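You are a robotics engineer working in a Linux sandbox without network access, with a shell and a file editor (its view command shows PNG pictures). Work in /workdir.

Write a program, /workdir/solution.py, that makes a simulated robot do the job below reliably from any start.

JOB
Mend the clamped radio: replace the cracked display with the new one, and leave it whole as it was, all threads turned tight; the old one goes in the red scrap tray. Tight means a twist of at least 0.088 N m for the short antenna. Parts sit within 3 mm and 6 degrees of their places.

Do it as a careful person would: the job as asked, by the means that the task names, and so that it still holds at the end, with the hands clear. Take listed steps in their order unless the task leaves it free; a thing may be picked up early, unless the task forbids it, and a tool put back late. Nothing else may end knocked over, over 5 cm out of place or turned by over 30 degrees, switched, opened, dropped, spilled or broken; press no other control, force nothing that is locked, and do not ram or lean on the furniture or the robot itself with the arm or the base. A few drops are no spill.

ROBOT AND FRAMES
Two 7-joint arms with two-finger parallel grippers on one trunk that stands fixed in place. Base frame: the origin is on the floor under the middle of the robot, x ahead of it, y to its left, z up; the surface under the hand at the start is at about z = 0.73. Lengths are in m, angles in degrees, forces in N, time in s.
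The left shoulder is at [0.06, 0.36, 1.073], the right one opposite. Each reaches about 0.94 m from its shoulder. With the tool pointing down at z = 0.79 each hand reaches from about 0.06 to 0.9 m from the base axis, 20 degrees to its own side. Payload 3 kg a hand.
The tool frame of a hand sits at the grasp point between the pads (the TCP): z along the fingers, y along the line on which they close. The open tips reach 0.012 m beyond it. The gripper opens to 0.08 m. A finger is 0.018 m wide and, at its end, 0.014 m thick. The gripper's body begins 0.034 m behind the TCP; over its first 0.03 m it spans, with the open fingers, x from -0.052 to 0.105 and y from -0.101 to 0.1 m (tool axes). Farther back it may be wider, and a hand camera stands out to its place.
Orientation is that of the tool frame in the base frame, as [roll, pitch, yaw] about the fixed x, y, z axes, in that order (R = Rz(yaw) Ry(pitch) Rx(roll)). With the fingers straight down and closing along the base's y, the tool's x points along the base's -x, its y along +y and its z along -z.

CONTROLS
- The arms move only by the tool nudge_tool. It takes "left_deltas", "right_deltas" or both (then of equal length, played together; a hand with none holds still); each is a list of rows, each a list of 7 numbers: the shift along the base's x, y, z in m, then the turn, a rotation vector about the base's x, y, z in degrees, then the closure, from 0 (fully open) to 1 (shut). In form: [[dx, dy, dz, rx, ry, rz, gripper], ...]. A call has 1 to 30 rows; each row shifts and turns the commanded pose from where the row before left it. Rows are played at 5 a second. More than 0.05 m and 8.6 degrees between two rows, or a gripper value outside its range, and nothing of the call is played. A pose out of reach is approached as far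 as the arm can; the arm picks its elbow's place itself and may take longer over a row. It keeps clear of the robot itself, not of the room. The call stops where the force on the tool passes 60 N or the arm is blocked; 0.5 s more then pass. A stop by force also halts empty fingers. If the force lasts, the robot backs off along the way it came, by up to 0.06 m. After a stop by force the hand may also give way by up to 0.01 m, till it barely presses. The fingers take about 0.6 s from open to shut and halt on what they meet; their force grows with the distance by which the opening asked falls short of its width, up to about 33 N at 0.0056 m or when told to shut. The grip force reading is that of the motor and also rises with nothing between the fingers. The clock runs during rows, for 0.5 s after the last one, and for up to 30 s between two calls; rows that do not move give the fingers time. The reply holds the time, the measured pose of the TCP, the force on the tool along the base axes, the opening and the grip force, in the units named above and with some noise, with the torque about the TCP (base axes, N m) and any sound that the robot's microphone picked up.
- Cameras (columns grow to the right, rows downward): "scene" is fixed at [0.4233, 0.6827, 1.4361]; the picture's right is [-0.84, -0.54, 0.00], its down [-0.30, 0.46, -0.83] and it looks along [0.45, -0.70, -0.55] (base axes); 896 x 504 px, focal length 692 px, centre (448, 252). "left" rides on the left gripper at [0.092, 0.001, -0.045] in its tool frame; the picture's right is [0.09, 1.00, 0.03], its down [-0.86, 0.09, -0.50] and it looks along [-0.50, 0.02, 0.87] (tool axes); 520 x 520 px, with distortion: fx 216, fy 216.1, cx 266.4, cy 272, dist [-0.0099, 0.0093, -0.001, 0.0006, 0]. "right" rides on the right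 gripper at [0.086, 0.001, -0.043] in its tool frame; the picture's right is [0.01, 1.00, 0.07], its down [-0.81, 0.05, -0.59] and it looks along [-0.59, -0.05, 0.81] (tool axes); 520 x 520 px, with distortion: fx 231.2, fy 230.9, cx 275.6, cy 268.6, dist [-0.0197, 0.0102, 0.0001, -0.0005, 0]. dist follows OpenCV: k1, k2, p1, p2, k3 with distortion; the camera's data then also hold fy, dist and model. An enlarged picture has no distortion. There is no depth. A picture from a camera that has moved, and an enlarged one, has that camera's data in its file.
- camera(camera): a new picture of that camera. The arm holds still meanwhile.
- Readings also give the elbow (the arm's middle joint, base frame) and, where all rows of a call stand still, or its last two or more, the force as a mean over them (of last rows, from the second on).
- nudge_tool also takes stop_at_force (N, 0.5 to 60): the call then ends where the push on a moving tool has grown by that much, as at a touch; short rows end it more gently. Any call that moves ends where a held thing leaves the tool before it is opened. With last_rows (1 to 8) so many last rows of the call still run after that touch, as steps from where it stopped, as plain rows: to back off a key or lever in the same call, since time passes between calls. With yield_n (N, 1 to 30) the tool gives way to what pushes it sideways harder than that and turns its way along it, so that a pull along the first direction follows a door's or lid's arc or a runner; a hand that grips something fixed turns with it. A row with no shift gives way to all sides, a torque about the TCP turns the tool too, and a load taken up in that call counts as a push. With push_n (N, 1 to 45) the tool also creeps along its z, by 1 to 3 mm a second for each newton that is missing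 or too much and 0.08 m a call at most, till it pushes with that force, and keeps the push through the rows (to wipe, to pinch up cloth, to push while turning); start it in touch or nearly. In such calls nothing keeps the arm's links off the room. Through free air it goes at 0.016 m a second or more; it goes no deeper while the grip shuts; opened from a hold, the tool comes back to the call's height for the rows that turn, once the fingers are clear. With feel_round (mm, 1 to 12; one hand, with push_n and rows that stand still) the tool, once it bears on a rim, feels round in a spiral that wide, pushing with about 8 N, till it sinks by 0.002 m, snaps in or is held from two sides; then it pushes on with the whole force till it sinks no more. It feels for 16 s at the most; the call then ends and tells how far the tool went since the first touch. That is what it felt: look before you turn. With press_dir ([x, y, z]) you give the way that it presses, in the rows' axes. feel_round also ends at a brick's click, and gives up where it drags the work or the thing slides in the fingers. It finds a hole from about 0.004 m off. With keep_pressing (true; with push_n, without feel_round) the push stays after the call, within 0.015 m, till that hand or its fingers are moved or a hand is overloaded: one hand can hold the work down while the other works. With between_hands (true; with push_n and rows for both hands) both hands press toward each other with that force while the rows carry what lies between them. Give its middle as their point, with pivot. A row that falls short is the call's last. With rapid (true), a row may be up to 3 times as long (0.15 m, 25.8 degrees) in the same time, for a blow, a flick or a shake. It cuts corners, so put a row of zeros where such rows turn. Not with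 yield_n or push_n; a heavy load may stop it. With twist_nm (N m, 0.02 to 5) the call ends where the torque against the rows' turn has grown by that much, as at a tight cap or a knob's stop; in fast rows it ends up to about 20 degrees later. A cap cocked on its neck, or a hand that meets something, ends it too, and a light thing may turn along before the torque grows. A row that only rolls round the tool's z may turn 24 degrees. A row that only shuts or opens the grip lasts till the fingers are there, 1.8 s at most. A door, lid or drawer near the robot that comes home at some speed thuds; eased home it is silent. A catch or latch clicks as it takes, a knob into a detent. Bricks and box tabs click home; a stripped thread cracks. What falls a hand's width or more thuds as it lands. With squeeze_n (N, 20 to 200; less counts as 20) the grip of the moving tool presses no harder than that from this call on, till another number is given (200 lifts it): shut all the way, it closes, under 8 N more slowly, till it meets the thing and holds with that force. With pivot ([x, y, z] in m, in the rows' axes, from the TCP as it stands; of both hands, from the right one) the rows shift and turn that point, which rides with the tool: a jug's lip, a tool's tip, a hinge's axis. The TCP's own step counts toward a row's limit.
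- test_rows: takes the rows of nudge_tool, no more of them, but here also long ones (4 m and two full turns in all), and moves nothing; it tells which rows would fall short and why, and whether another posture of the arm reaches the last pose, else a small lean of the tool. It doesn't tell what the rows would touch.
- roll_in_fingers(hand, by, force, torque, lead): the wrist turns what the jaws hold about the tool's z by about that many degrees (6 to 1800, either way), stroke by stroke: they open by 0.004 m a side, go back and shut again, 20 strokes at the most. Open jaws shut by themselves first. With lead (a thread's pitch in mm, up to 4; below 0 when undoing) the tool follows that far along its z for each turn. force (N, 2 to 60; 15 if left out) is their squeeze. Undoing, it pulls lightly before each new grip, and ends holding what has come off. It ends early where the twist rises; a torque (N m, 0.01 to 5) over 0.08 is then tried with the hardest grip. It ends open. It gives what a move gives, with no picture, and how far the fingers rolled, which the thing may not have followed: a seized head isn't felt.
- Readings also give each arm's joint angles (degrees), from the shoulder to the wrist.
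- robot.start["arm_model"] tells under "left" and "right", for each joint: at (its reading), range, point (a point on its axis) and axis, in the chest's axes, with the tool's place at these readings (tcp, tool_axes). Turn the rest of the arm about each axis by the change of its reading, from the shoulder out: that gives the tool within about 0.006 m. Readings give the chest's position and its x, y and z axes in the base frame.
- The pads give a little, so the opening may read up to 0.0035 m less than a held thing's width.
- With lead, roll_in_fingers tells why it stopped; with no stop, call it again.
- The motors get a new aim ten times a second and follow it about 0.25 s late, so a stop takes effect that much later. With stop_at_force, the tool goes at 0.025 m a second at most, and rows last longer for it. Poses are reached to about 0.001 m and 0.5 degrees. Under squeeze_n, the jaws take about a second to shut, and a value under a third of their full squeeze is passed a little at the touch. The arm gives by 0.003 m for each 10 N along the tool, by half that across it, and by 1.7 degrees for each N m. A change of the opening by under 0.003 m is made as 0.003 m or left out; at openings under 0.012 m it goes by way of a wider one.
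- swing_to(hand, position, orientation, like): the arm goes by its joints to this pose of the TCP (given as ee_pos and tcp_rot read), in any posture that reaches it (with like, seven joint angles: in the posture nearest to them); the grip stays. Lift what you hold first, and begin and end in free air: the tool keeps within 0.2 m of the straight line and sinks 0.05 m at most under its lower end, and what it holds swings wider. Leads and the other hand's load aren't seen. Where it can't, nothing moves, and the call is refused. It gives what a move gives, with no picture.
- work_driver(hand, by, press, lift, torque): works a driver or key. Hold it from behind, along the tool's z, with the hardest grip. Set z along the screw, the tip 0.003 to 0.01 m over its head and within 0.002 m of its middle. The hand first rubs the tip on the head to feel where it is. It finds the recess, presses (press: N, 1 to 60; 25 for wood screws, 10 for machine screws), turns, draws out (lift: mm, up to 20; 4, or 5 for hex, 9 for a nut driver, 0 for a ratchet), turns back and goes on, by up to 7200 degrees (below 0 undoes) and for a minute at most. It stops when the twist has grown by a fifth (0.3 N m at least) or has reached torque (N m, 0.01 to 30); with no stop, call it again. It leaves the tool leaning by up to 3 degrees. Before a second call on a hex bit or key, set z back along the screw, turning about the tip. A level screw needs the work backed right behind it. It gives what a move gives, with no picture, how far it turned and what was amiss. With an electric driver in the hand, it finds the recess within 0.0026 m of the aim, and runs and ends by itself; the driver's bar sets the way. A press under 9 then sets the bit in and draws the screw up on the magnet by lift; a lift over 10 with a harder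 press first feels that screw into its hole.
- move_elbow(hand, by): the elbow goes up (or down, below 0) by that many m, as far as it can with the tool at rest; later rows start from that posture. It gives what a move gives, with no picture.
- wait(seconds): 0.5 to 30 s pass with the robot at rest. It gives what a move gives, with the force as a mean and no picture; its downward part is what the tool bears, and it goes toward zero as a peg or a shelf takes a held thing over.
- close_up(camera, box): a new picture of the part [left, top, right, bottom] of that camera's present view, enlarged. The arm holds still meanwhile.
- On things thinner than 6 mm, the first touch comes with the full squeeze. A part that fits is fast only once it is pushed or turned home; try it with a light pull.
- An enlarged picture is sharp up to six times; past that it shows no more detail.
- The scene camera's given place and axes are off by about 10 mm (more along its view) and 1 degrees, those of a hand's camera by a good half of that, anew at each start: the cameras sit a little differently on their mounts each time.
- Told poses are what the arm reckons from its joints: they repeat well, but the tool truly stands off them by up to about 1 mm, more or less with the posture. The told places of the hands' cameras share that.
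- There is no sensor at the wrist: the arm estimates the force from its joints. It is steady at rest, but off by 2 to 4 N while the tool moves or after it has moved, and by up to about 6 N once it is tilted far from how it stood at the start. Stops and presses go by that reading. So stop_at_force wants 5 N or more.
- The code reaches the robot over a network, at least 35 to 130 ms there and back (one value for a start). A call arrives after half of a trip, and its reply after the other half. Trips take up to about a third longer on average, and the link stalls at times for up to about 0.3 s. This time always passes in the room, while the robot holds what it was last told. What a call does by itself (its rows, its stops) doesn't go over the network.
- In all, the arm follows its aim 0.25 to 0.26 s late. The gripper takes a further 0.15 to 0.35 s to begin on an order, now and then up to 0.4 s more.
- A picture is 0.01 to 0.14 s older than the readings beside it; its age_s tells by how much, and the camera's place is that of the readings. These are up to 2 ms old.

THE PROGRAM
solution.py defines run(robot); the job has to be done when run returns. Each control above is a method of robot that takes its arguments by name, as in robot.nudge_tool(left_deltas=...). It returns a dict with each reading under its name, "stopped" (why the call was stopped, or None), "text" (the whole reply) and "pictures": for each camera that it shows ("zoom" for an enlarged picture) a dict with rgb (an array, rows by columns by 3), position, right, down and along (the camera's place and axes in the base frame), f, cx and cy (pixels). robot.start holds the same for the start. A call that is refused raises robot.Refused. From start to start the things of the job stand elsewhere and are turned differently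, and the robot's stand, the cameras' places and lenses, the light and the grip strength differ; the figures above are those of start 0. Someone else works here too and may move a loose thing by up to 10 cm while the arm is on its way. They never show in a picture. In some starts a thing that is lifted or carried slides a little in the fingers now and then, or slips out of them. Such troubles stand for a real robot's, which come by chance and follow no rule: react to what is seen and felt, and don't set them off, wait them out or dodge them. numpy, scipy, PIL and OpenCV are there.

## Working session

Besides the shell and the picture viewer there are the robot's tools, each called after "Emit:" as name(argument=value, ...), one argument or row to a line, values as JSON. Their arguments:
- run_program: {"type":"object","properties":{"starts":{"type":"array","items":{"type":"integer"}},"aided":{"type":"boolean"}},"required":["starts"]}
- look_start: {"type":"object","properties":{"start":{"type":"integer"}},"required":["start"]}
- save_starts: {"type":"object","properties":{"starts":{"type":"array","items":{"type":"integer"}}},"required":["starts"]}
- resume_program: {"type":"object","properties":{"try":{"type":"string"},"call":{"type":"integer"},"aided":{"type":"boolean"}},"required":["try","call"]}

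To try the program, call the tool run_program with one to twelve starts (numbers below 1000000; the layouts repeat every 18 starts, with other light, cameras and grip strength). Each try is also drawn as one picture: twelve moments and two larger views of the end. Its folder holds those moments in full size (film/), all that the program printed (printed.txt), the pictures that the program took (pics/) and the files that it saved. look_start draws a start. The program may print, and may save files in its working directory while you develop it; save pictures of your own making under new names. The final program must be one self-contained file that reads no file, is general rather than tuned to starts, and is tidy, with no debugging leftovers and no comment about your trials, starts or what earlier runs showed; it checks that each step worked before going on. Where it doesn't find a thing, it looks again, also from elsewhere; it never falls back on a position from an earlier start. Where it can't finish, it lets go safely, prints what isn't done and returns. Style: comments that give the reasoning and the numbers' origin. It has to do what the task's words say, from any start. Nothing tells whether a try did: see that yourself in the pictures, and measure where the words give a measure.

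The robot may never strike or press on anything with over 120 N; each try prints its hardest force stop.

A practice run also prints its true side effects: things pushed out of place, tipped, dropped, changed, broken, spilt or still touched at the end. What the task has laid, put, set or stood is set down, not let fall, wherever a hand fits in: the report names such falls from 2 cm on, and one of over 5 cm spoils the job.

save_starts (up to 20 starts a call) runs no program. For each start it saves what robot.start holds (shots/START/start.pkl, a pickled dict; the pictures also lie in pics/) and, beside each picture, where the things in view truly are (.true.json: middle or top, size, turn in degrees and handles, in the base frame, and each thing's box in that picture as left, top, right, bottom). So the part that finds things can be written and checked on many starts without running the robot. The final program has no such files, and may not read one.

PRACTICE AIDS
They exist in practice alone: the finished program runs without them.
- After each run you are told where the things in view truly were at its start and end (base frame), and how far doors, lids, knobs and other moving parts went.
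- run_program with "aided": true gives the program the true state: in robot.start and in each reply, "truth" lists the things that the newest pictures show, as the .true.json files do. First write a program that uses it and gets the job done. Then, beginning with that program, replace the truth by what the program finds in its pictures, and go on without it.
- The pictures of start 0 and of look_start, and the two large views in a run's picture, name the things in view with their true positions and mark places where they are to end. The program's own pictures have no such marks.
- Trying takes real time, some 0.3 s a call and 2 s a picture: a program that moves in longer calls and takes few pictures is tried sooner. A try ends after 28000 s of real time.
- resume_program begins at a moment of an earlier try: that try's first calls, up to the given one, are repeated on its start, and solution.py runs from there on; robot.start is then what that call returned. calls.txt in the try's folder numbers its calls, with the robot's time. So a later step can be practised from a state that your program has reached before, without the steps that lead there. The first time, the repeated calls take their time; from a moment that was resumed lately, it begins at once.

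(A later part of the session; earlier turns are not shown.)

View /tmp/v.png

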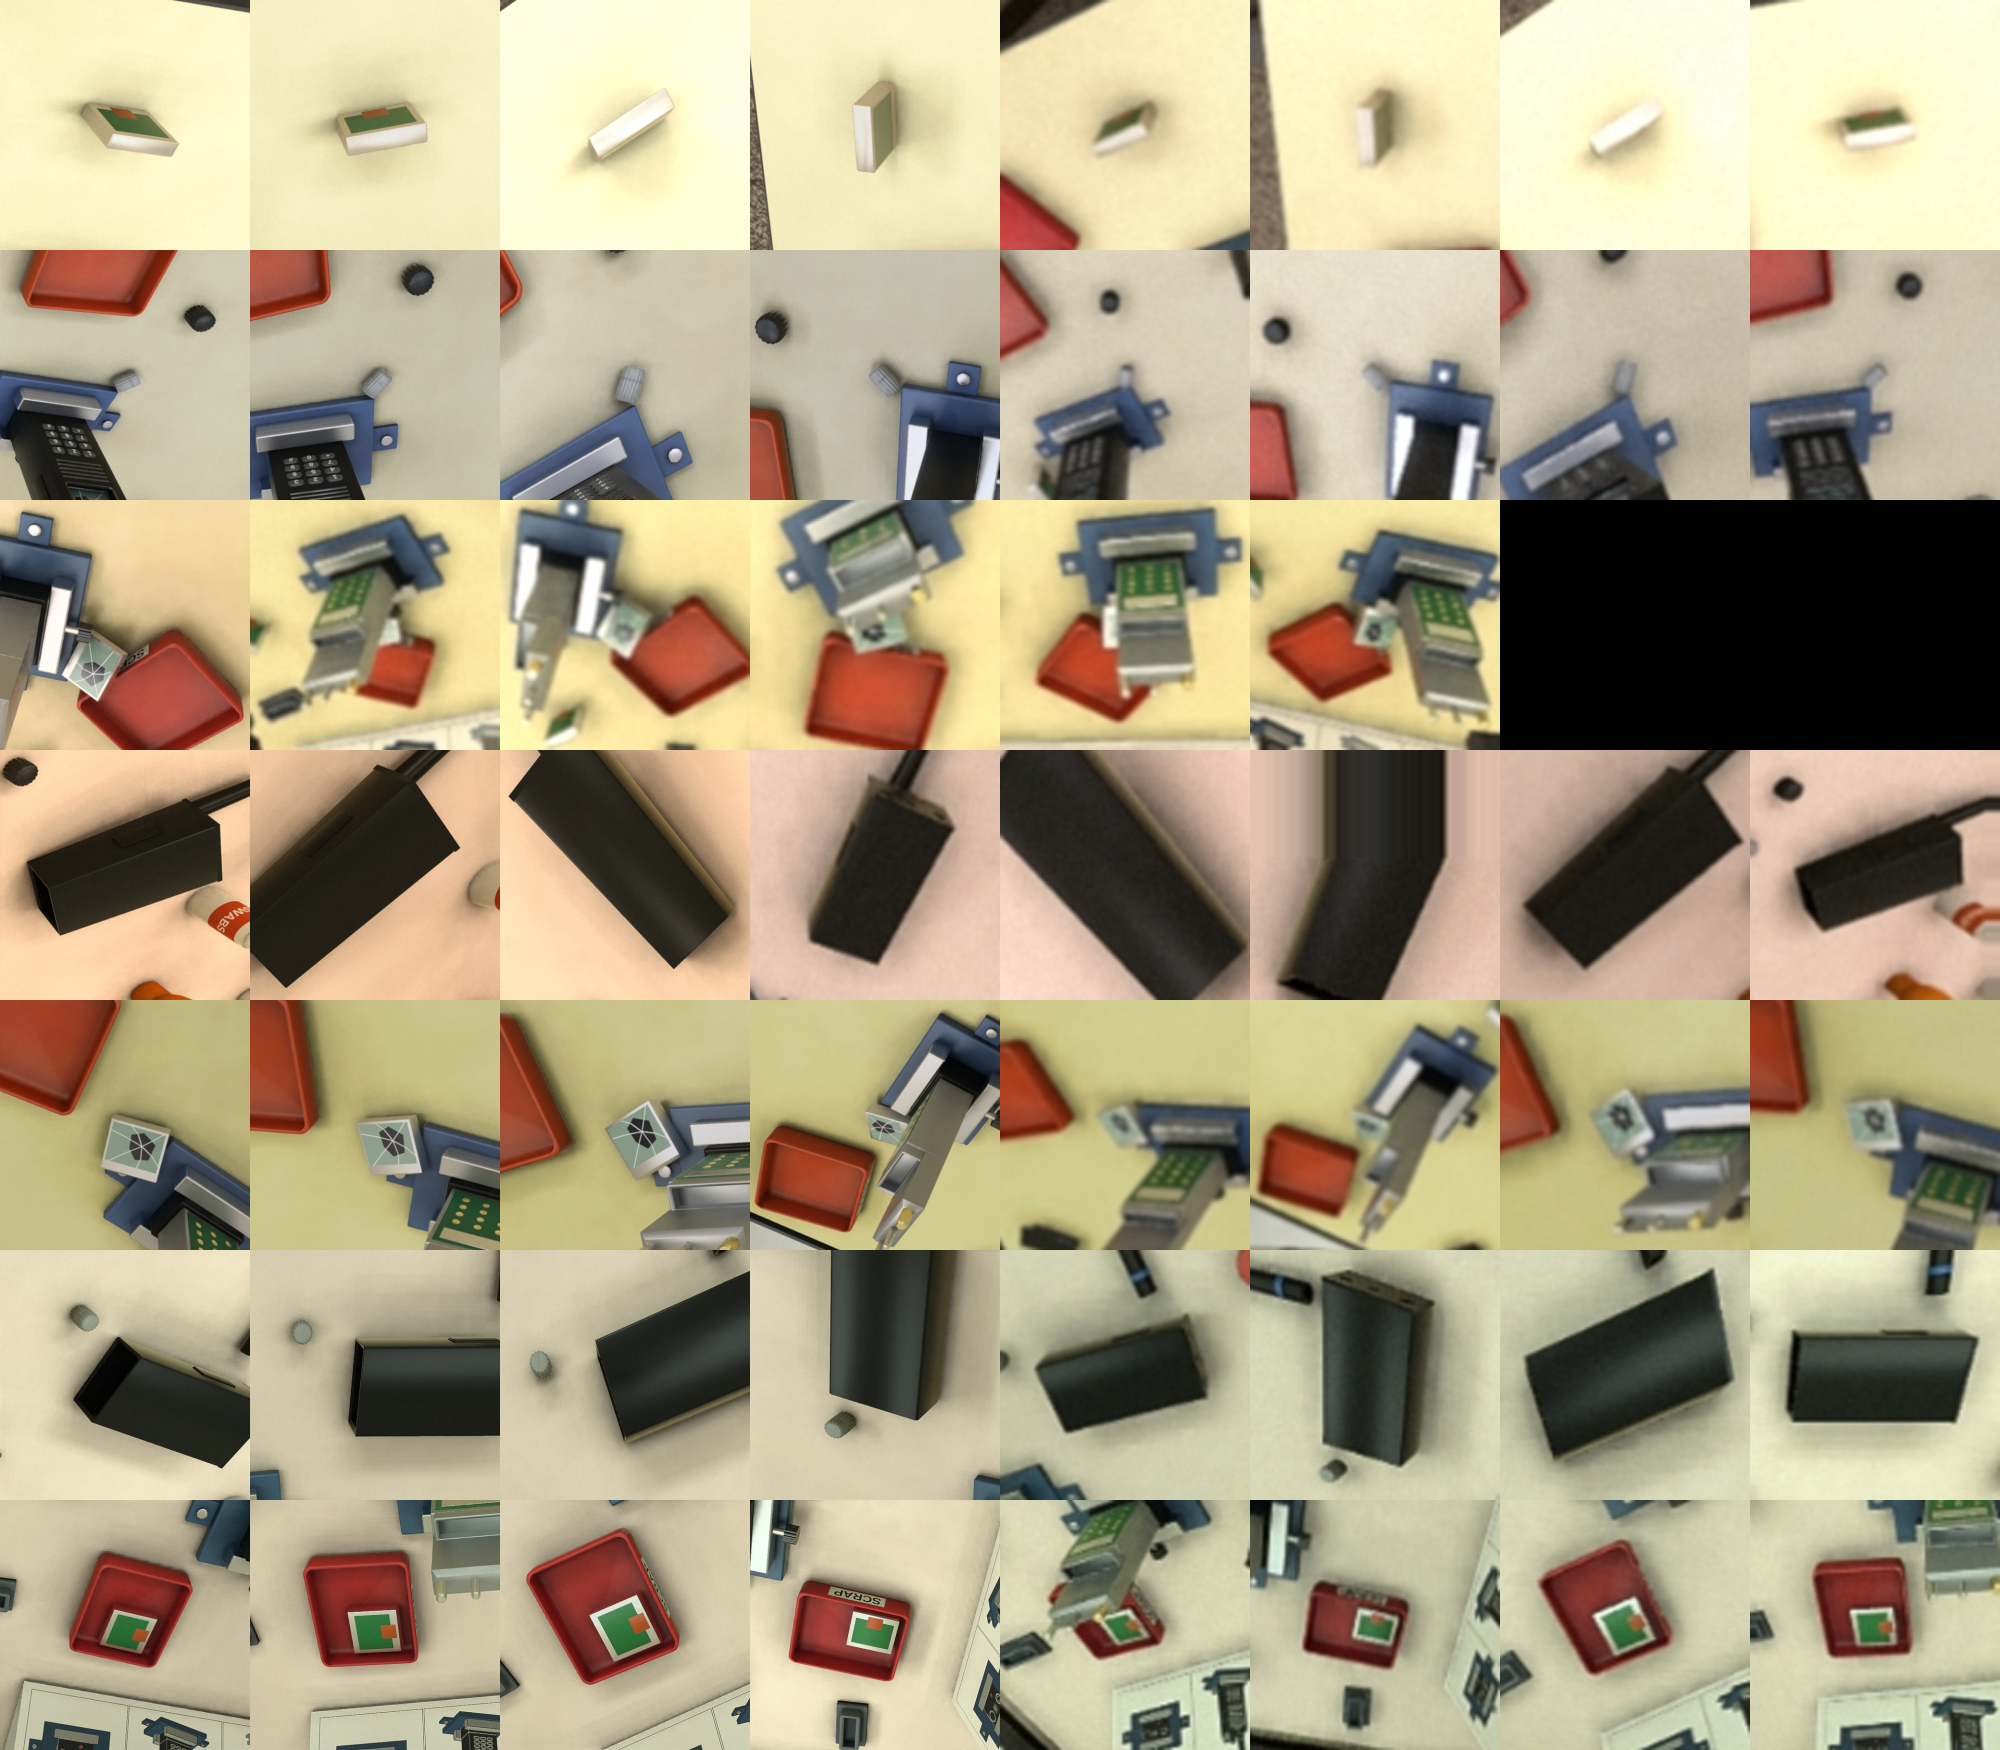

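```bash
cd /workdir && wc -l src/*.py && python build.py && cat src/a_geometry.py src/b_fit.py
```

```text
  192 src/a_geometry.py
  274 src/b_fit.py
  138 src/c_models.py
   61 src/d_table.py
  276 src/e_hand.py
  356 src/f_bench.py
  248 src/g_handling.py
  246 src/h_job.py
 1791 total
1791 lines
"""Mend the clamped radio: strip it, swap its display and build it up again."""
import contextlib
import copy

import cv2
import numpy as np
from scipy import ndimage
from scipy.spatial import ConvexHull, cKDTree
from scipy.spatial.transform import Rotation

X, Y, Z = np.eye(3)
TABLE = 0.72  # the table's rough height; its true one is found with the radio
HIGH = TABLE + 0.4  # the antenna and the leaflet stand under 0.3 m tall
TRAY_FLOOR = 0.0035  # over the table
TIPS = 0.012  # how far the fingers reach beyond the TCP
CLOCK = [0]  # DEV
def log(*a): print(f"{CLOCK[0]:6.1f}", *[np.round(x, 4) if isinstance(x, np.ndarray) and abs(x).max() < 1.2 else np.round(x, 1) if isinstance(x, np.ndarray) else x for x in a], file=open("log.txt", "a"))  # DEV
np.set_printoptions(suppress=True)  # DEV
import pickle  # DEV
def pack(x): return {"VIEW": {**vars(x), "channels": {}, "rgb": cv2.imencode(".jpg", x.rgb, [1, 97, cv2.IMWRITE_JPEG_SAMPLING_FACTOR, cv2.IMWRITE_JPEG_SAMPLING_FACTOR_444])[1], "usable": cv2.imencode(".png", x.usable)[1]}} if isinstance(x, View) else [pack(y) for y in x] if isinstance(x, (list, tuple)) else x  # DEV
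def keep(tag, x): pickle.dump((tag, CLOCK[0], pack(x)), open("keep.pkl", "ab")); return x  # DEV


class Failed(Exception):
    """A step cannot be done."""


class Mishap(Exception):
    """A step has gone wrong in a way that calls for another try."""


class Lost(Mishap):
    """A thing is not where it was believed to be: it has slipped, or was moved."""

    def __init__(self, thing, hand):
        super().__init__(f"the {thing.name} is not where it should be")
        self.thing, self.near = thing, hand.T[:3, 3]


# ---------------------------------------------------------------------------
# Poses (4 x 4 matrices; metres and degrees)
# ---------------------------------------------------------------------------

def pose(place=(0, 0, 0), turn=(0, 0, 0)):
    """A pose from a place and a rotation vector."""
    T = np.eye(4)
    T[:3, :3] = cv2.Rodrigues(np.radians(np.asarray(turn, float)))[0]
    T[:3, 3] = place
    return T


def inv(T):
    out = np.eye(4)
    out[:3, :3] = T[:3, :3].T
    out[:3, 3] = -T[:3, :3].T @ T[:3, 3]
    return out


def apply(T, points):
    return np.asarray(points) @ T[:3, :3].T + T[:3, 3]


def shifted(T, by):
    return pose(by) @ T


def at_height(T, z):
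    return shifted(T, (z - T[2, 3]) * Z)


def turn_between(A, B):
    """The rotation vector, in base axes, that turns A into B."""
    return Rotation.from_matrix(B[:3, :3] @ A[:3, :3].T).as_rotvec(degrees=True)


def apart(A, B):
    """Distance and angle between two poses."""
    return np.linalg.norm(A[:3, 3] - B[:3, 3]), np.linalg.norm(turn_between(A, B))


def unit(vectors):
    return vectors / (np.linalg.norm(vectors, axis=-1, keepdims=True) + 1e-12)


def dot(a, b):
    return np.sum(a * b, axis=-1, keepdims=True)


def heading(vector):
    return np.degrees(np.arctan2(vector[1], vector[0]))


def wrap(angle):
    return (angle + 180) % 360 - 180


def grid(*axes):
    return np.stack(np.meshgrid(*axes, indexing="ij"), -1).reshape(-1, len(axes))


def span(half, step):
    count = int(round(half / step))
    return np.arange(-count, count + 1) * step


def tool_pose(place, yaw=0.0, tilt=0.0):
    """Fingers down with the camera looking toward yaw; tilt swings them that way too."""
    return pose(place, yaw * Z) @ pose(turn=(180 - tilt) * Y)


# ---------------------------------------------------------------------------
# Pictures
# ---------------------------------------------------------------------------

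class View:
    """A picture with its camera: T has the picture's right, down and along as axes."""

    def __init__(self, picture, correction=np.eye(4)):
        self.rgb = np.asarray(picture["rgb"], np.uint8)
        axes = np.column_stack([picture[k] for k in ("right", "down", "along")])
        told = pose(picture["position"])
        told[:3, :3] = Rotation.from_matrix(axes).as_matrix()
        self.T = told @ correction
        self.f = np.array([picture["f"], picture.get("fy", picture["f"])], float)
        # The camera's data count from the picture's corner, arrays from a pixel's middle.
        self.centre = np.array([picture["cx"], picture["cy"]]) - 0.5
        self.dist = picture.get("dist")
        self.size = np.array(self.rgb.shape[1::-1])
        self.usable = np.zeros(self.rgb.shape[:2], np.uint8)
        self.usable[3:-3, 3:-3] = 1
        self.channels = {}

    def channel(self, name):
        """An image that is higher, by some tenths, on things of this colour ("any": all three)."""
        if name not in self.channels:
            rgb = cv2.GaussianBlur(self.rgb.astype(np.float32), (0, 0), 0.8)
            (r, g, b), grey = cv2.split(rgb), rgb.mean(2)
            if name == "any":
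                image = np.sqrt(rgb / 255)
            elif name in ("dark", "light"):
                image = np.sqrt(grey / 255) * (1 if name == "light" else -1)
            else:
                excess = {"red": r - g, "green": g - r, "blue": b - r}
                image = 0.5 * excess[name] / (grey + 30)  # the 30 keeps the grain of black quiet
            self.channels[name] = image
        return self.channels[name]

    def hide(self, points, margin=0.001):
        """Leave out what lies behind a convex body given by its corners."""
        hull = cv2.convexHull(np.round(self.project(points)).astype(np.int32))
        cv2.fillConvexPoly(self.usable, hull, 0)
        width = 1 + 2 * int(np.ceil(margin * self.scale_at(np.mean(points, 0))))
        cv2.polylines(self.usable, [hull], True, 0, width)

    def project(self, points):
        local = apply(inv(self.T), points)
        xy = local[..., :2] / np.maximum(local[..., 2:], 1e-3)
        if self.dist is not None:
            k1, k2, p1, p2, k3 = self.dist
            x, y = xy[..., 0], xy[..., 1]
            r2 = np.minimum(x * x + y * y, 4.0)  # the polynomial holds inside the picture only
            gain = 1 + r2 * (k1 + r2 * (k2 + r2 * k3))
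            xy = np.stack([x * gain + 2 * p1 * x * y + p2 * (r2 + 2 * x * x),
                           y * gain + 2 * p2 * x * y + p1 * (r2 + 2 * y * y)], -1)
        return np.clip(xy * self.f + self.centre, -1e4, 1e4)

    def rays(self, pixels):
        xy = (np.asarray(pixels, float).reshape(-1, 2) - self.centre) / self.f
        if self.dist is not None:
            xy = cv2.undistortPoints(xy[:, None], np.eye(3), np.array(self.dist, float))[:, 0]
        rays = np.column_stack([xy, np.ones(len(xy))]) @ self.T[:3, :3].T
        return rays / np.linalg.norm(rays, axis=1, keepdims=True)

    def on_level(self, pixels, z):
        """Where the rays through these pixels meet the height z."""
        rays = self.rays(pixels)
        return self.T[:3, 3] + rays * ((z - self.T[2, 3]) / np.minimum(rays[:, 2:], -1e-3))

    def scale_at(self, point):
        """Pixels per metre at a point."""
        return self.f[0] / max(apply(inv(self.T), point)[2], 0.02)


def sample(image, pixels, outside=0.0):
    """An image's values at pixels of any array shape, interpolated."""
    flat = np.asarray(pixels, np.float32).reshape(-1, 2)
    count = len(flat)
    width = min(max(count, 1), 4096)  # remap takes no more than 32767 a side
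    flat = np.pad(flat, ((0, -max(count, 1) % width + (count == 0)), (0, 0)))
    values = cv2.remap(image, flat.reshape(-1, width, 2), None, cv2.INTER_LINEAR,
                       borderValue=(outside,) * 3)
    return values.reshape(-1, *image.shape[2:])[:count].reshape(np.shape(pixels)[:-1] + image.shape[2:])


# ---------------------------------------------------------------------------
# Fitting a model's edges to pictures
# ---------------------------------------------------------------------------

class Shape:
    """Convex solids, seen by their silhouettes, and flat marks, seen by their borders."""

    def __init__(self):
        self.points = np.zeros((0, 3))
        self.solids = []
        self.marks = []

    def add(self, points):
        first = len(self.points)
        self.points = np.vstack([self.points, points])
        return np.arange(first, len(self.points))

    def solid(self, points, colour):
        """With no colour the solid only hides the others."""
        self.solids.append((self.add(points), colour))

    def mark(self, points, colour, closed=True):
        """The corners run anticlockwise as seen from outside; two make a lone edge."""
        self.marks.append((self.add(points), colour, closed))

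    def join(self, other, T):
        index = self.add(apply(T, other.points))
        self.solids += [(index[i], colour) for i, colour in other.solids]
        self.marks += [(index[i], colour, closed) for i, colour, closed in other.marks]

    def scaled(self, scale):
        shape = copy.copy(self)
        shape.points = self.points * scale
        return shape

    def only(self, marks):
        shape = copy.copy(self)
        shape.solids, shape.marks = [], marks
        return shape

    @property
    def size(self):
        return np.ptp(self.points, axis=0)

    @property
    def middle(self):
        return (self.points.min(0) + self.points.max(0)) / 2


def within(hull, pixels):
    """Which pixels lie inside a convex polygon that runs anticlockwise in the picture."""
    sides = np.roll(hull, -1, 0) - hull
    away = pixels[:, None] - hull
    return (sides[:, 0] * away[..., 1] - sides[:, 1] * away[..., 0] <= 0).all(1)


def fall_off(image, pixels, step):
    return sample(image, pixels - step, np.nan) - sample(image, pixels + step, np.nan)


class Outline:
    """Samples along the edges of a placed shape that one view should show."""

    def __init__(self, view, shape, points, spacing):
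        pixels = view.project(points).astype(np.float32)
        hulls = [i[cv2.convexHull(pixels[i], clockwise=True, returnPoints=False)[:, 0]]
                 for i, _ in shape.solids]
        paths = [(np.append(hull, hull[0]), colour, n)
                 for n, (hull, (_, colour)) in enumerate(zip(hulls, shape.solids)) if colour]
        for i, colour, closed in shape.marks:
            normal = np.cross(points[i[1]] - points[i[0]], points[i[-1]] - points[i[1]])
            sight = view.T[:3, 3] - points[i[0]]
            if normal @ sight >= 0.15 * np.linalg.norm(normal) * np.linalg.norm(sight):
                paths.append((np.append(i, i[0]) if closed else i, colour, None))
        self.view = view
        self.scale = view.scale_at(points.mean(0))
        self.unseen = 0
        rows, self.colours = [np.zeros((0, 8))], sorted({colour for _, colour, _ in paths})
        for path, colour, own in paths:
            steps = np.diff(pixels[path], axis=0)
            lengths = np.linalg.norm(steps, axis=1) + 1e-6
            ends = np.cumsum(lengths)
            count = int(np.clip(ends[-1] / (spacing * self.scale), 4, 400))
            along = (np.arange(count) + 0.5) * ends[-1] / count
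            k = np.searchsorted(ends, along)
            share = 1 - (ends[k] - along) / lengths[k]
            at = pixels[path[k]] + share[:, None] * steps[k]
            outward = np.column_stack([-steps[k, 1], steps[k, 0]]) / lengths[k, None]
            keep = sample(view.usable, at) > 0
            self.unseen += min(count - keep.sum(), 40)
            if own is not None:
                for n, hull in enumerate(hulls):
                    if n != own:
                        keep &= ~within(pixels[hull], at + 2 * outward)
            rows.append(np.column_stack([path[k], path[k + 1], share, at, outward,
                                         np.full(count, self.colours.index(colour))])[keep])
        rows = np.vstack(rows)
        self.first, self.second = rows[:, 0].astype(int), rows[:, 1].astype(int)
        self.share, self.outward, self.colour = rows[:, 2:3], rows[:, 5:7], rows[:, 7]

    def __len__(self):
        return len(self.first)

    def points(self, corners):
        return corners[self.first] * (1 - self.share) + corners[self.second] * self.share

    def contrast(self, pixels, step, breadth=0):
        """How much each sample's colour falls off from step pixels inside to as many outside.

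        pixels has the shape (..., samples, 2); breadth averages along the edge.
        """
        out = np.zeros(pixels.shape[:-1], np.float32)
        for n, colour in enumerate(self.colours):
            mine, image = self.colour == n, self.view.channel(colour)
            across, along = self.outward[mine], self.outward[mine, ::-1] * (1, -1)
            at = np.array([pixels[..., mine, :] + 2 * k * along for k in range(-breadth, breadth + 1)])
            drop = fall_off(image, at, step * across).mean(0)
            if colour == "any":  # clutter changes as much along the edge as across it
                stray = fall_off(image, at, step * along).mean(0)
                drop = np.linalg.norm(drop, axis=-1) - np.linalg.norm(stray, axis=-1)
            out[..., mine] = drop
        return np.nan_to_num(out)

    def nearest_edges(self, corners, reach):
        """The best edge across each sample, and whether it is a clear one."""
        at = self.view.project(self.points(corners))
        half = max(3, int(reach * self.scale))
        offsets = np.arange(-half - 1, half + 2)
        across = at + offsets[:, None, None] * self.outward
        drop = self.contrast(across, 1.25, 1) * sample(self.view.usable, across)
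        nearness = 1 - 0.5 * (offsets[1:-1, None] / half) ** 2
        best = 1 + np.argmax(drop[1:-1] * nearness, axis=0)
        before, peak, after = (drop[best + n, np.arange(len(at))] for n in (-1, 0, 1))
        fine = np.clip(0.5 * (after - before) / np.maximum(2 * peak - before - after, 1e-6), -1, 1)
        clear = (peak > 0.025) & (peak >= before) & (peak >= after)  # grain gives up to 0.015
        return at + (offsets[best] + fine)[:, None] * self.outward, clear


def score_shifts(views, shape, points, shifts, slack):
    """How well the shape, moved by each shift, shows in the views: 0 not at all, 1 fully.

    Its colour has to fall off from slack inside each edge to slack outside of it.
    """
    total, count = np.zeros(len(shifts)), 0
    for view in views:
        outline = Outline(view, shape, points, 0.002 + 1.5 * slack)
        count += len(outline) + outline.unseen / 2  # a scrap of outline matches too easily
        if len(outline):
            at = view.project(outline.points(points) + shifts[:, None])
            drop = outline.contrast(at, max(1.5, slack * outline.scale))
            total += np.tanh(drop / 0.12).sum(1)
    return total / max(count, 12)


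def evidence(views, shape, T):
    """A vote on which way round a shape lies: a mark counts for T where it shows, against it where not."""
    total, points = 0, apply(T, shape.points)
    for view in views:
        shifts = grid(span(0.002, 0.001), span(0.002, 0.001), [0]) @ view.T[:3, :3].T
        votes = np.zeros(len(shifts))
        for mark in shape.marks:
            outline = Outline(view, shape.only([mark]), points, 0.001)
            if len(outline):
                drop = outline.contrast(view.project(outline.points(points) + shifts[:, None]), 0.001 * outline.scale)
                votes += (np.tanh(drop / 0.06) - 0.4).sum(1) / (len(outline) + outline.unseen)
        total += votes.max()
    return total


def fit(scenes, start, spread, reaches):
    """Least-squares fit of parameters to edges, searched in ever narrower bands.

    Each scene is (view, shape, place), where place(parameters) gives the shape's
    points in the base frame. spread is how far each parameter may lie from start.
    Returns the parameters and the share of the samples that lie on an edge.
    """
    start, spread = np.asarray(start, float), np.asarray(spread, float)
    x, support = np.zeros(len(start)), 0.0
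    for reach in reaches:
        matches, clear = [], []
        for view, shape, place in scenes:
            corners = place(start + x * spread)
            outline = Outline(view, shape, corners, 0.001)
            if len(outline):
                edges, good = outline.nearest_edges(corners, reach)
                matches.append((outline, place, edges))
                clear.append(good)
        if sum(map(len, clear)) < 10:
            return start, 0.0
        clear = np.concatenate(clear)

        def misfit(x):
            return np.concatenate([
                ((o.view.project(o.points(place(start + x * spread))) - edges) * o.outward).sum(1) / o.scale
                for o, place, edges in matches])

        error = misfit(x)
        slopes = np.column_stack([(misfit(x + 0.01 * e) - error) / 0.01 for e in np.eye(len(x))])
        step = np.zeros(len(x))
        for width in reach * np.array([0.6, 0.4, 0.25, 0.25, 0.25]):
            # An edge is good to about 0.15 mm; far ones belong to something else.
            weight = clear / (1 + ((error + slopes @ step) / width) ** 2) ** 2 / 0.00015 ** 2
            step = np.linalg.solve(slopes.T * weight @ slopes + np.eye(len(x)),
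                                   -slopes.T @ (weight * error) - x)
        x = x + step
        support = np.mean(clear & (np.abs(error + slopes @ step) < 0.6 * reach))
    return start + x * spread, support


def refine(views, shape, T, slop, reaches, stretches=np.zeros((0, 3))):
    """Fit a shape's pose, and its scale along the given stretches.

    slop is how far T may be off: three shifts and three turns about the shape's middle.
    Returns the support, the pose and the scale.
    """
    moves, middle = np.diag(slop)[np.nonzero(slop)], apply(T, shape.middle)

    def placed(x):
        move = x[:len(moves)] @ moves
        return pose(middle + move[:3], move[3:]) @ shifted(T, -middle), 1 + x[len(moves):] @ stretches

    def points(x):
        T, scale = placed(x)
        return apply(T, shape.points * scale)

    count = len(moves) + len(stretches)
    x, support = fit([(view, shape, points) for view in views], np.zeros(count), np.ones(count), reaches)
    return (support, *placed(x))


def search(views, shape, turns, places, slack, count=1, bonus=0):
    """The best (score, pose) pairs, 3 cm apart or more, of all these turns at all these places."""
    scores = np.zeros((len(turns), len(places)))
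    # An outline changes little within 0.1 m, so places are scored tile by tile.
    tiles = np.floor((places - places.min(0)) / 0.1) @ (1, 100, 10000)
    for tile in np.unique(tiles):
        mine = tiles == tile
        middle = places[mine].mean(0)
        for n, T in enumerate(turns):
            scores[n, mine] = score_shifts(views, shape, apply(T, shape.points) + middle,
                                           places[mine] - middle, slack)
    scores += bonus
    found = []
    while len(found) < count and scores.max() > -np.inf:
        n, k = np.unravel_index(scores.argmax(), scores.shape)
        found.append((scores[n, k], shifted(turns[n], places[k])))
        scores[:, np.linalg.norm(places - places[k], axis=1) < 0.03] = -np.inf
    return found


def narrow(views, shape, T, step, level=True):
    """Home in on a pose that is good to about step, with ever finer searches."""
    radius = np.ptp(apply(T, shape.points)[:, :2], axis=0).max() / 2
    while step > 0.0015:
        step /= 2
        middle, steps = apply(T, shape.middle), span(2 * step, step)
        turns = [pose(turn=np.degrees(s / radius) * Z) @ shifted(T, -middle) for s in steps]
        (_, T), = search(views, shape, turns, middle + grid(steps, steps, [0] if level else steps), step)
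    return T


def confirm(view, shape, poses, slop, reaches):
    """The (support, pose) of a fit from the first pose, or from another if that is clearly better."""
    fits = [refine([view], shape, T, slop, reaches)[:2] for T in poses]
    matched = [support * len(Outline(view, shape, apply(T, shape.points), 0.001)) for support, T in fits]
    return best(other for other, length in zip(fits, matched)
                if other is fits[0] or (other[0] > fits[0][0] + 0.12 and length > 1.2 * matched[0]))


def best(results):
    """Of tuples that begin with a score, the one with the highest."""
    return max(results, key=lambda result: result[0])
```

```bash
cd /workdir && cat src/c_models.py src/d_table.py
```

```text
# ---------------------------------------------------------------------------
# Models. Their measures are in mm, read off enlarged pictures.
# ---------------------------------------------------------------------------

def box(xs, ys, zs):
    return grid(xs, ys, zs) / 1000


def turned(profile, count=24):
    """The corners of a round body about z, from (radius, z) pairs."""
    angles = np.arange(count) * 2 * np.pi / count
    return np.array([(r * np.cos(a), r * np.sin(a), z) for r, z in profile for a in angles]) / 1000


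def panel(x, half_width, bottom, top):
    """A rectangle on a part's front (x below 0) or back."""
    corners = [(x, -half_width, bottom), (x, half_width, bottom), (x, half_width, top), (x, -half_width, top)]
    return np.array(corners[::1 if x > 0 else -1]) / 1000


def solid_shape(points, colour):
    shape = Shape()
    shape.solid(points, colour)
    return shape


# A part's frame has its origin in the middle of its foot, x to the back and z up.
# The radio's own frame lies under it on the table.

def housing_shape():
    shape = solid_shape(box((-19.2, 19.2), (-29, 29), (0, 119)), "dark")
    shape.solid(box((-19.4, 19.4), (-30, 30), (119, 120)), "dark")
    shape.mark(turned([(3.5, 120.9)], 12) + (-0.0116, 0.0087, 0), "red")  # lamp
    shape.mark(panel(-19.4, 11, 108.5, 116.5), "light")  # label
    shape.mark(box((-17.5, 17.5), (-27.3, 27.3), [0])[[0, 1, 3, 2]], "dark")  # mouth
    return shape


def display_shape():
    shape = solid_shape(box((-4.8, 4.8), (-21, 21), (0, 40)), "any")  # mirrors the table
    shape.mark(panel(-5.4, 19, 7.9, 37.6), "green")  # screen
    shape.mark(panel(5.2, 17.1, 6.6, 34.4), "green")  # circuit board
    shape.mark(panel(5.4, 6.8, 2.4, 14.5), "red")  # contact tab
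    return shape


def knob_shape(profile, colour):
    shape = solid_shape(turned(profile), colour)
    shape.mark(turned([(2.9, 0)], 12)[::-1], "dark")  # bore
    return shape


def radio_parts():
    """Each part's shape and its place in the radio."""
    antenna = turned([(8.2, 0), (7.8, 16), (6, 82.6), (2.6, 86.3)])
    channel = knob_shape([(7, 0), (7, 17.8), (6.6, 19.3)], "any")
    volume = knob_shape([(8.8, 0), (8.9, 14.7), (8, 16.3)], "dark")
    return {"antenna": (solid_shape(antenna, "dark"), (6.8, 20.2, 155)),
            "volume knob": (volume, (6.8, -20.7, 155.6)),
            "channel knob": (channel, (6.8, -1.8, 155.6)),
            "housing": (housing_shape(), (0, 0, 34)),
            "cracked display": (display_shape(), (-6.8, 0, 104.8))}


def clamp_shape():
    shape = solid_shape(box((-42, 42), (-56.3, 56.3), (0, 10)), "blue")
    shape.solid(box((-28, 30), (-42, 42), (10, 30)), None)  # jaws
    return shape


def chassis_shape():
    """The room that the clamp and the stripped radio take up."""
    shape = clamp_shape()
    shape.solid(box((-12, 12), (-76, 76), (0, 10)), None)  # lugs
    shape.solid(box((30, 58), (-10, 10), (10, 32)), None)  # screw
    shape.solid(box((-18, 18), (-28, 28), (30, 150)), None)
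    shape.solid(box((2, 12), (-25, 25), (150, 166)), None)  # shafts
    return shape


def radio_shape():
    """What shows of the whole radio in its clamp."""
    shape = clamp_shape()
    for name, (part, place) in radio_parts().items():
        if name != "cracked display":
            shape.join(part, pose(np.array(place) / 1000))
    return shape


def tray_shape():
    corners = np.vstack([box((-45, 45), (-45, 45), (0, 22)), box((-40, 40), (-50, 50), (0, 22))])
    return solid_shape(corners, "red")


def leaflet_shape():
    """The leaning sheet; its origin is in the middle of its lower edge."""
    return solid_shape(np.vstack([box([0], (-208, 208), [0]), box([140], (-208, 208), [268])]), "any")


def on_finger(points, gap, sign):
    """Tool-frame places of points whose y counts outward from a pad's face."""
    return (points + gap / 2 * Y) * (1, sign, 1)


def pad_shape(gap):
    """Four straight edges of each black pad: tip, seam on the side, seam at the heel, heel."""
    ends = np.array([(6.8, 1.6, 11.6), (6.8, 8.0, 11.6), (9.05, 9.38, 6.8), (9.05, 9.38, -5.1),
                     (8.0, 7.98, -5.68), (-6.0, 7.98, -5.68), (-8.57, 7.3, -5.22), (-8.57, 1.7, -5.22)])
    shape = Shape()
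    for sign in (-1, 1):
        for edge in on_finger(ends / 1000, gap, sign)[::-sign].reshape(-1, 2, 3):
            shape.mark(edge, "dark", closed=False)
    return shape


def finger_bodies(gap):
    """Convex hulls of each finger's tip and of its slanting shank."""
    tip = box((-9.2, 9.2), (0, 14.5), (-7, 12))
    shank = np.vstack([box((-9.5, 9.5), (7, 17), [-5]), box((-11, 11), (17, 34), [-35])])
    return [on_finger(body, gap, sign) for body in (tip, shank) for sign in (-1, 1)]


def mount_correction(told, shots):
    """How a camera is off its told pose in the tool, from (view, gap) shots of its own pads.

    The pads at two openings are a target of known size right at the TCP.
    """
    shifts = grid(span(0.012, 0.001), span(0.012, 0.001), span(0.024, 0.001)) @ told[:3, :3].T
    scenes, score = [], 0
    for view, gap in shots:
        view.T, shape = told, pad_shape(gap)
        score = score + score_shifts([view], shape, shape.points, shifts, 0.001)
        scenes.append((view, shape, lambda x, points=shape.points: apply(pose(x[:3], x[3:]), points)))
    x, support = fit(scenes, [*shifts[score.argmax()], 0, 0, 0], [0.005] * 3 + [1.5] * 3,
                     (0.0015, 0.001, 0.0005, 0.0003))
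    return inv(told) @ inv(pose(x[:3], x[3:])) @ told, support


# ---------------------------------------------------------------------------
# The table: where it is bare and what stands on it
# ---------------------------------------------------------------------------

def plain_regions(view):
    """Labels for the parts of a picture that edges close in; 0 on the edges."""
    tone = cv2.GaussianBlur(view.channel("any"), (0, 0), 0.8)
    slope = np.linalg.norm(np.gradient(tone, axis=(0, 1)), axis=(0, 3))
    # Soft shadows stay under this slope; the opening shuts small leaks in an edge.
    plain = ndimage.binary_opening((slope < 0.012) & (view.usable > 0), iterations=2)
    labels = ndimage.label(plain)[0]
    return ndimage.maximum_filter(labels, 3).astype(np.float32)


class Table:
    """A map of the table top within the arms' reach, from views all round."""

    CELL = 0.005
    XS, YS = np.arange(0.2, 1.15, CELL), span(0.65, CELL)

    def __init__(self, views, radio_foot):
        self.cells = grid(self.XS, self.YS, [radio_foot[2]]).reshape(len(self.XS), len(self.YS), 3)
        ring = radio_foot + turned([(100, 0), (130, 0)])
        shows_table, shows_nothing = [], []
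        for view in views:
            labels = plain_regions(view)
            areas = np.bincount(labels.astype(int).ravel())
            around = np.bincount(sample(labels, np.round(view.project(ring))).astype(int), minlength=2)
            shows_table.append(np.uint8(labels == 1 + around[1:].argmax()) * around[1:].any())
            shows_nothing.append(np.uint8((labels > 0) & (areas[labels.astype(int)] > 5000)))
        self.bare_in = sum(sample(mask, view.project(self.cells)) for view, mask in zip(views, shows_table))
        self.bare = self.bare_in > 0
        self.top = np.zeros(self.bare.shape, np.uint8)
        patches = ndimage.label(ndimage.binary_opening(self.bare_in > 1, iterations=2))[0]
        largest = patches == 1 + np.bincount(patches.ravel(), minlength=2)[1:].argmax()
        if not largest.any():
            raise Failed("the table was not seen")
        cv2.fillConvexPoly(self.top, cv2.convexHull(np.argwhere(largest)[:, ::-1].astype(np.int32)), 1)
        self.top = self.top > 0

        # A covered cell may be built over up to where some view looks through to a plain ground.
        self.inner = ndimage.binary_erosion(self.top, iterations=2)
        column = self.cells[::2, ::2][(self.inner & ~self.bare)[::2, ::2]]
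        # The next table may be some 4 cm higher.
        rim = ndimage.binary_dilation(self.top, iterations=6) & ~ndimage.binary_dilation(self.top, iterations=2)
        self.clutter = self.cells[::2, ::2][rim[::2, ::2]] + 0.04 * Z
        for _ in range(15):
            column = column + 0.01 * Z
            for view, mask in zip(views, shows_nothing):
                column = column[sample(mask, view.project(column)) == 0]
            self.clutter = np.vstack([self.clutter, column])

    def is_bare(self, points):
        return sample(np.uint8(self.bare), (points - self.cells[0, 0])[..., 1::-1] / self.CELL) > 0

    def suspects(self):
        """Cells on the table that few views show bare: there a thing may stand."""
        covered = self.bare_in < 0.6 * ndimage.maximum_filter(self.bare_in, 15)
        return self.cells[ndimage.binary_dilation((covered | ~self.bare) & self.inner)]
```

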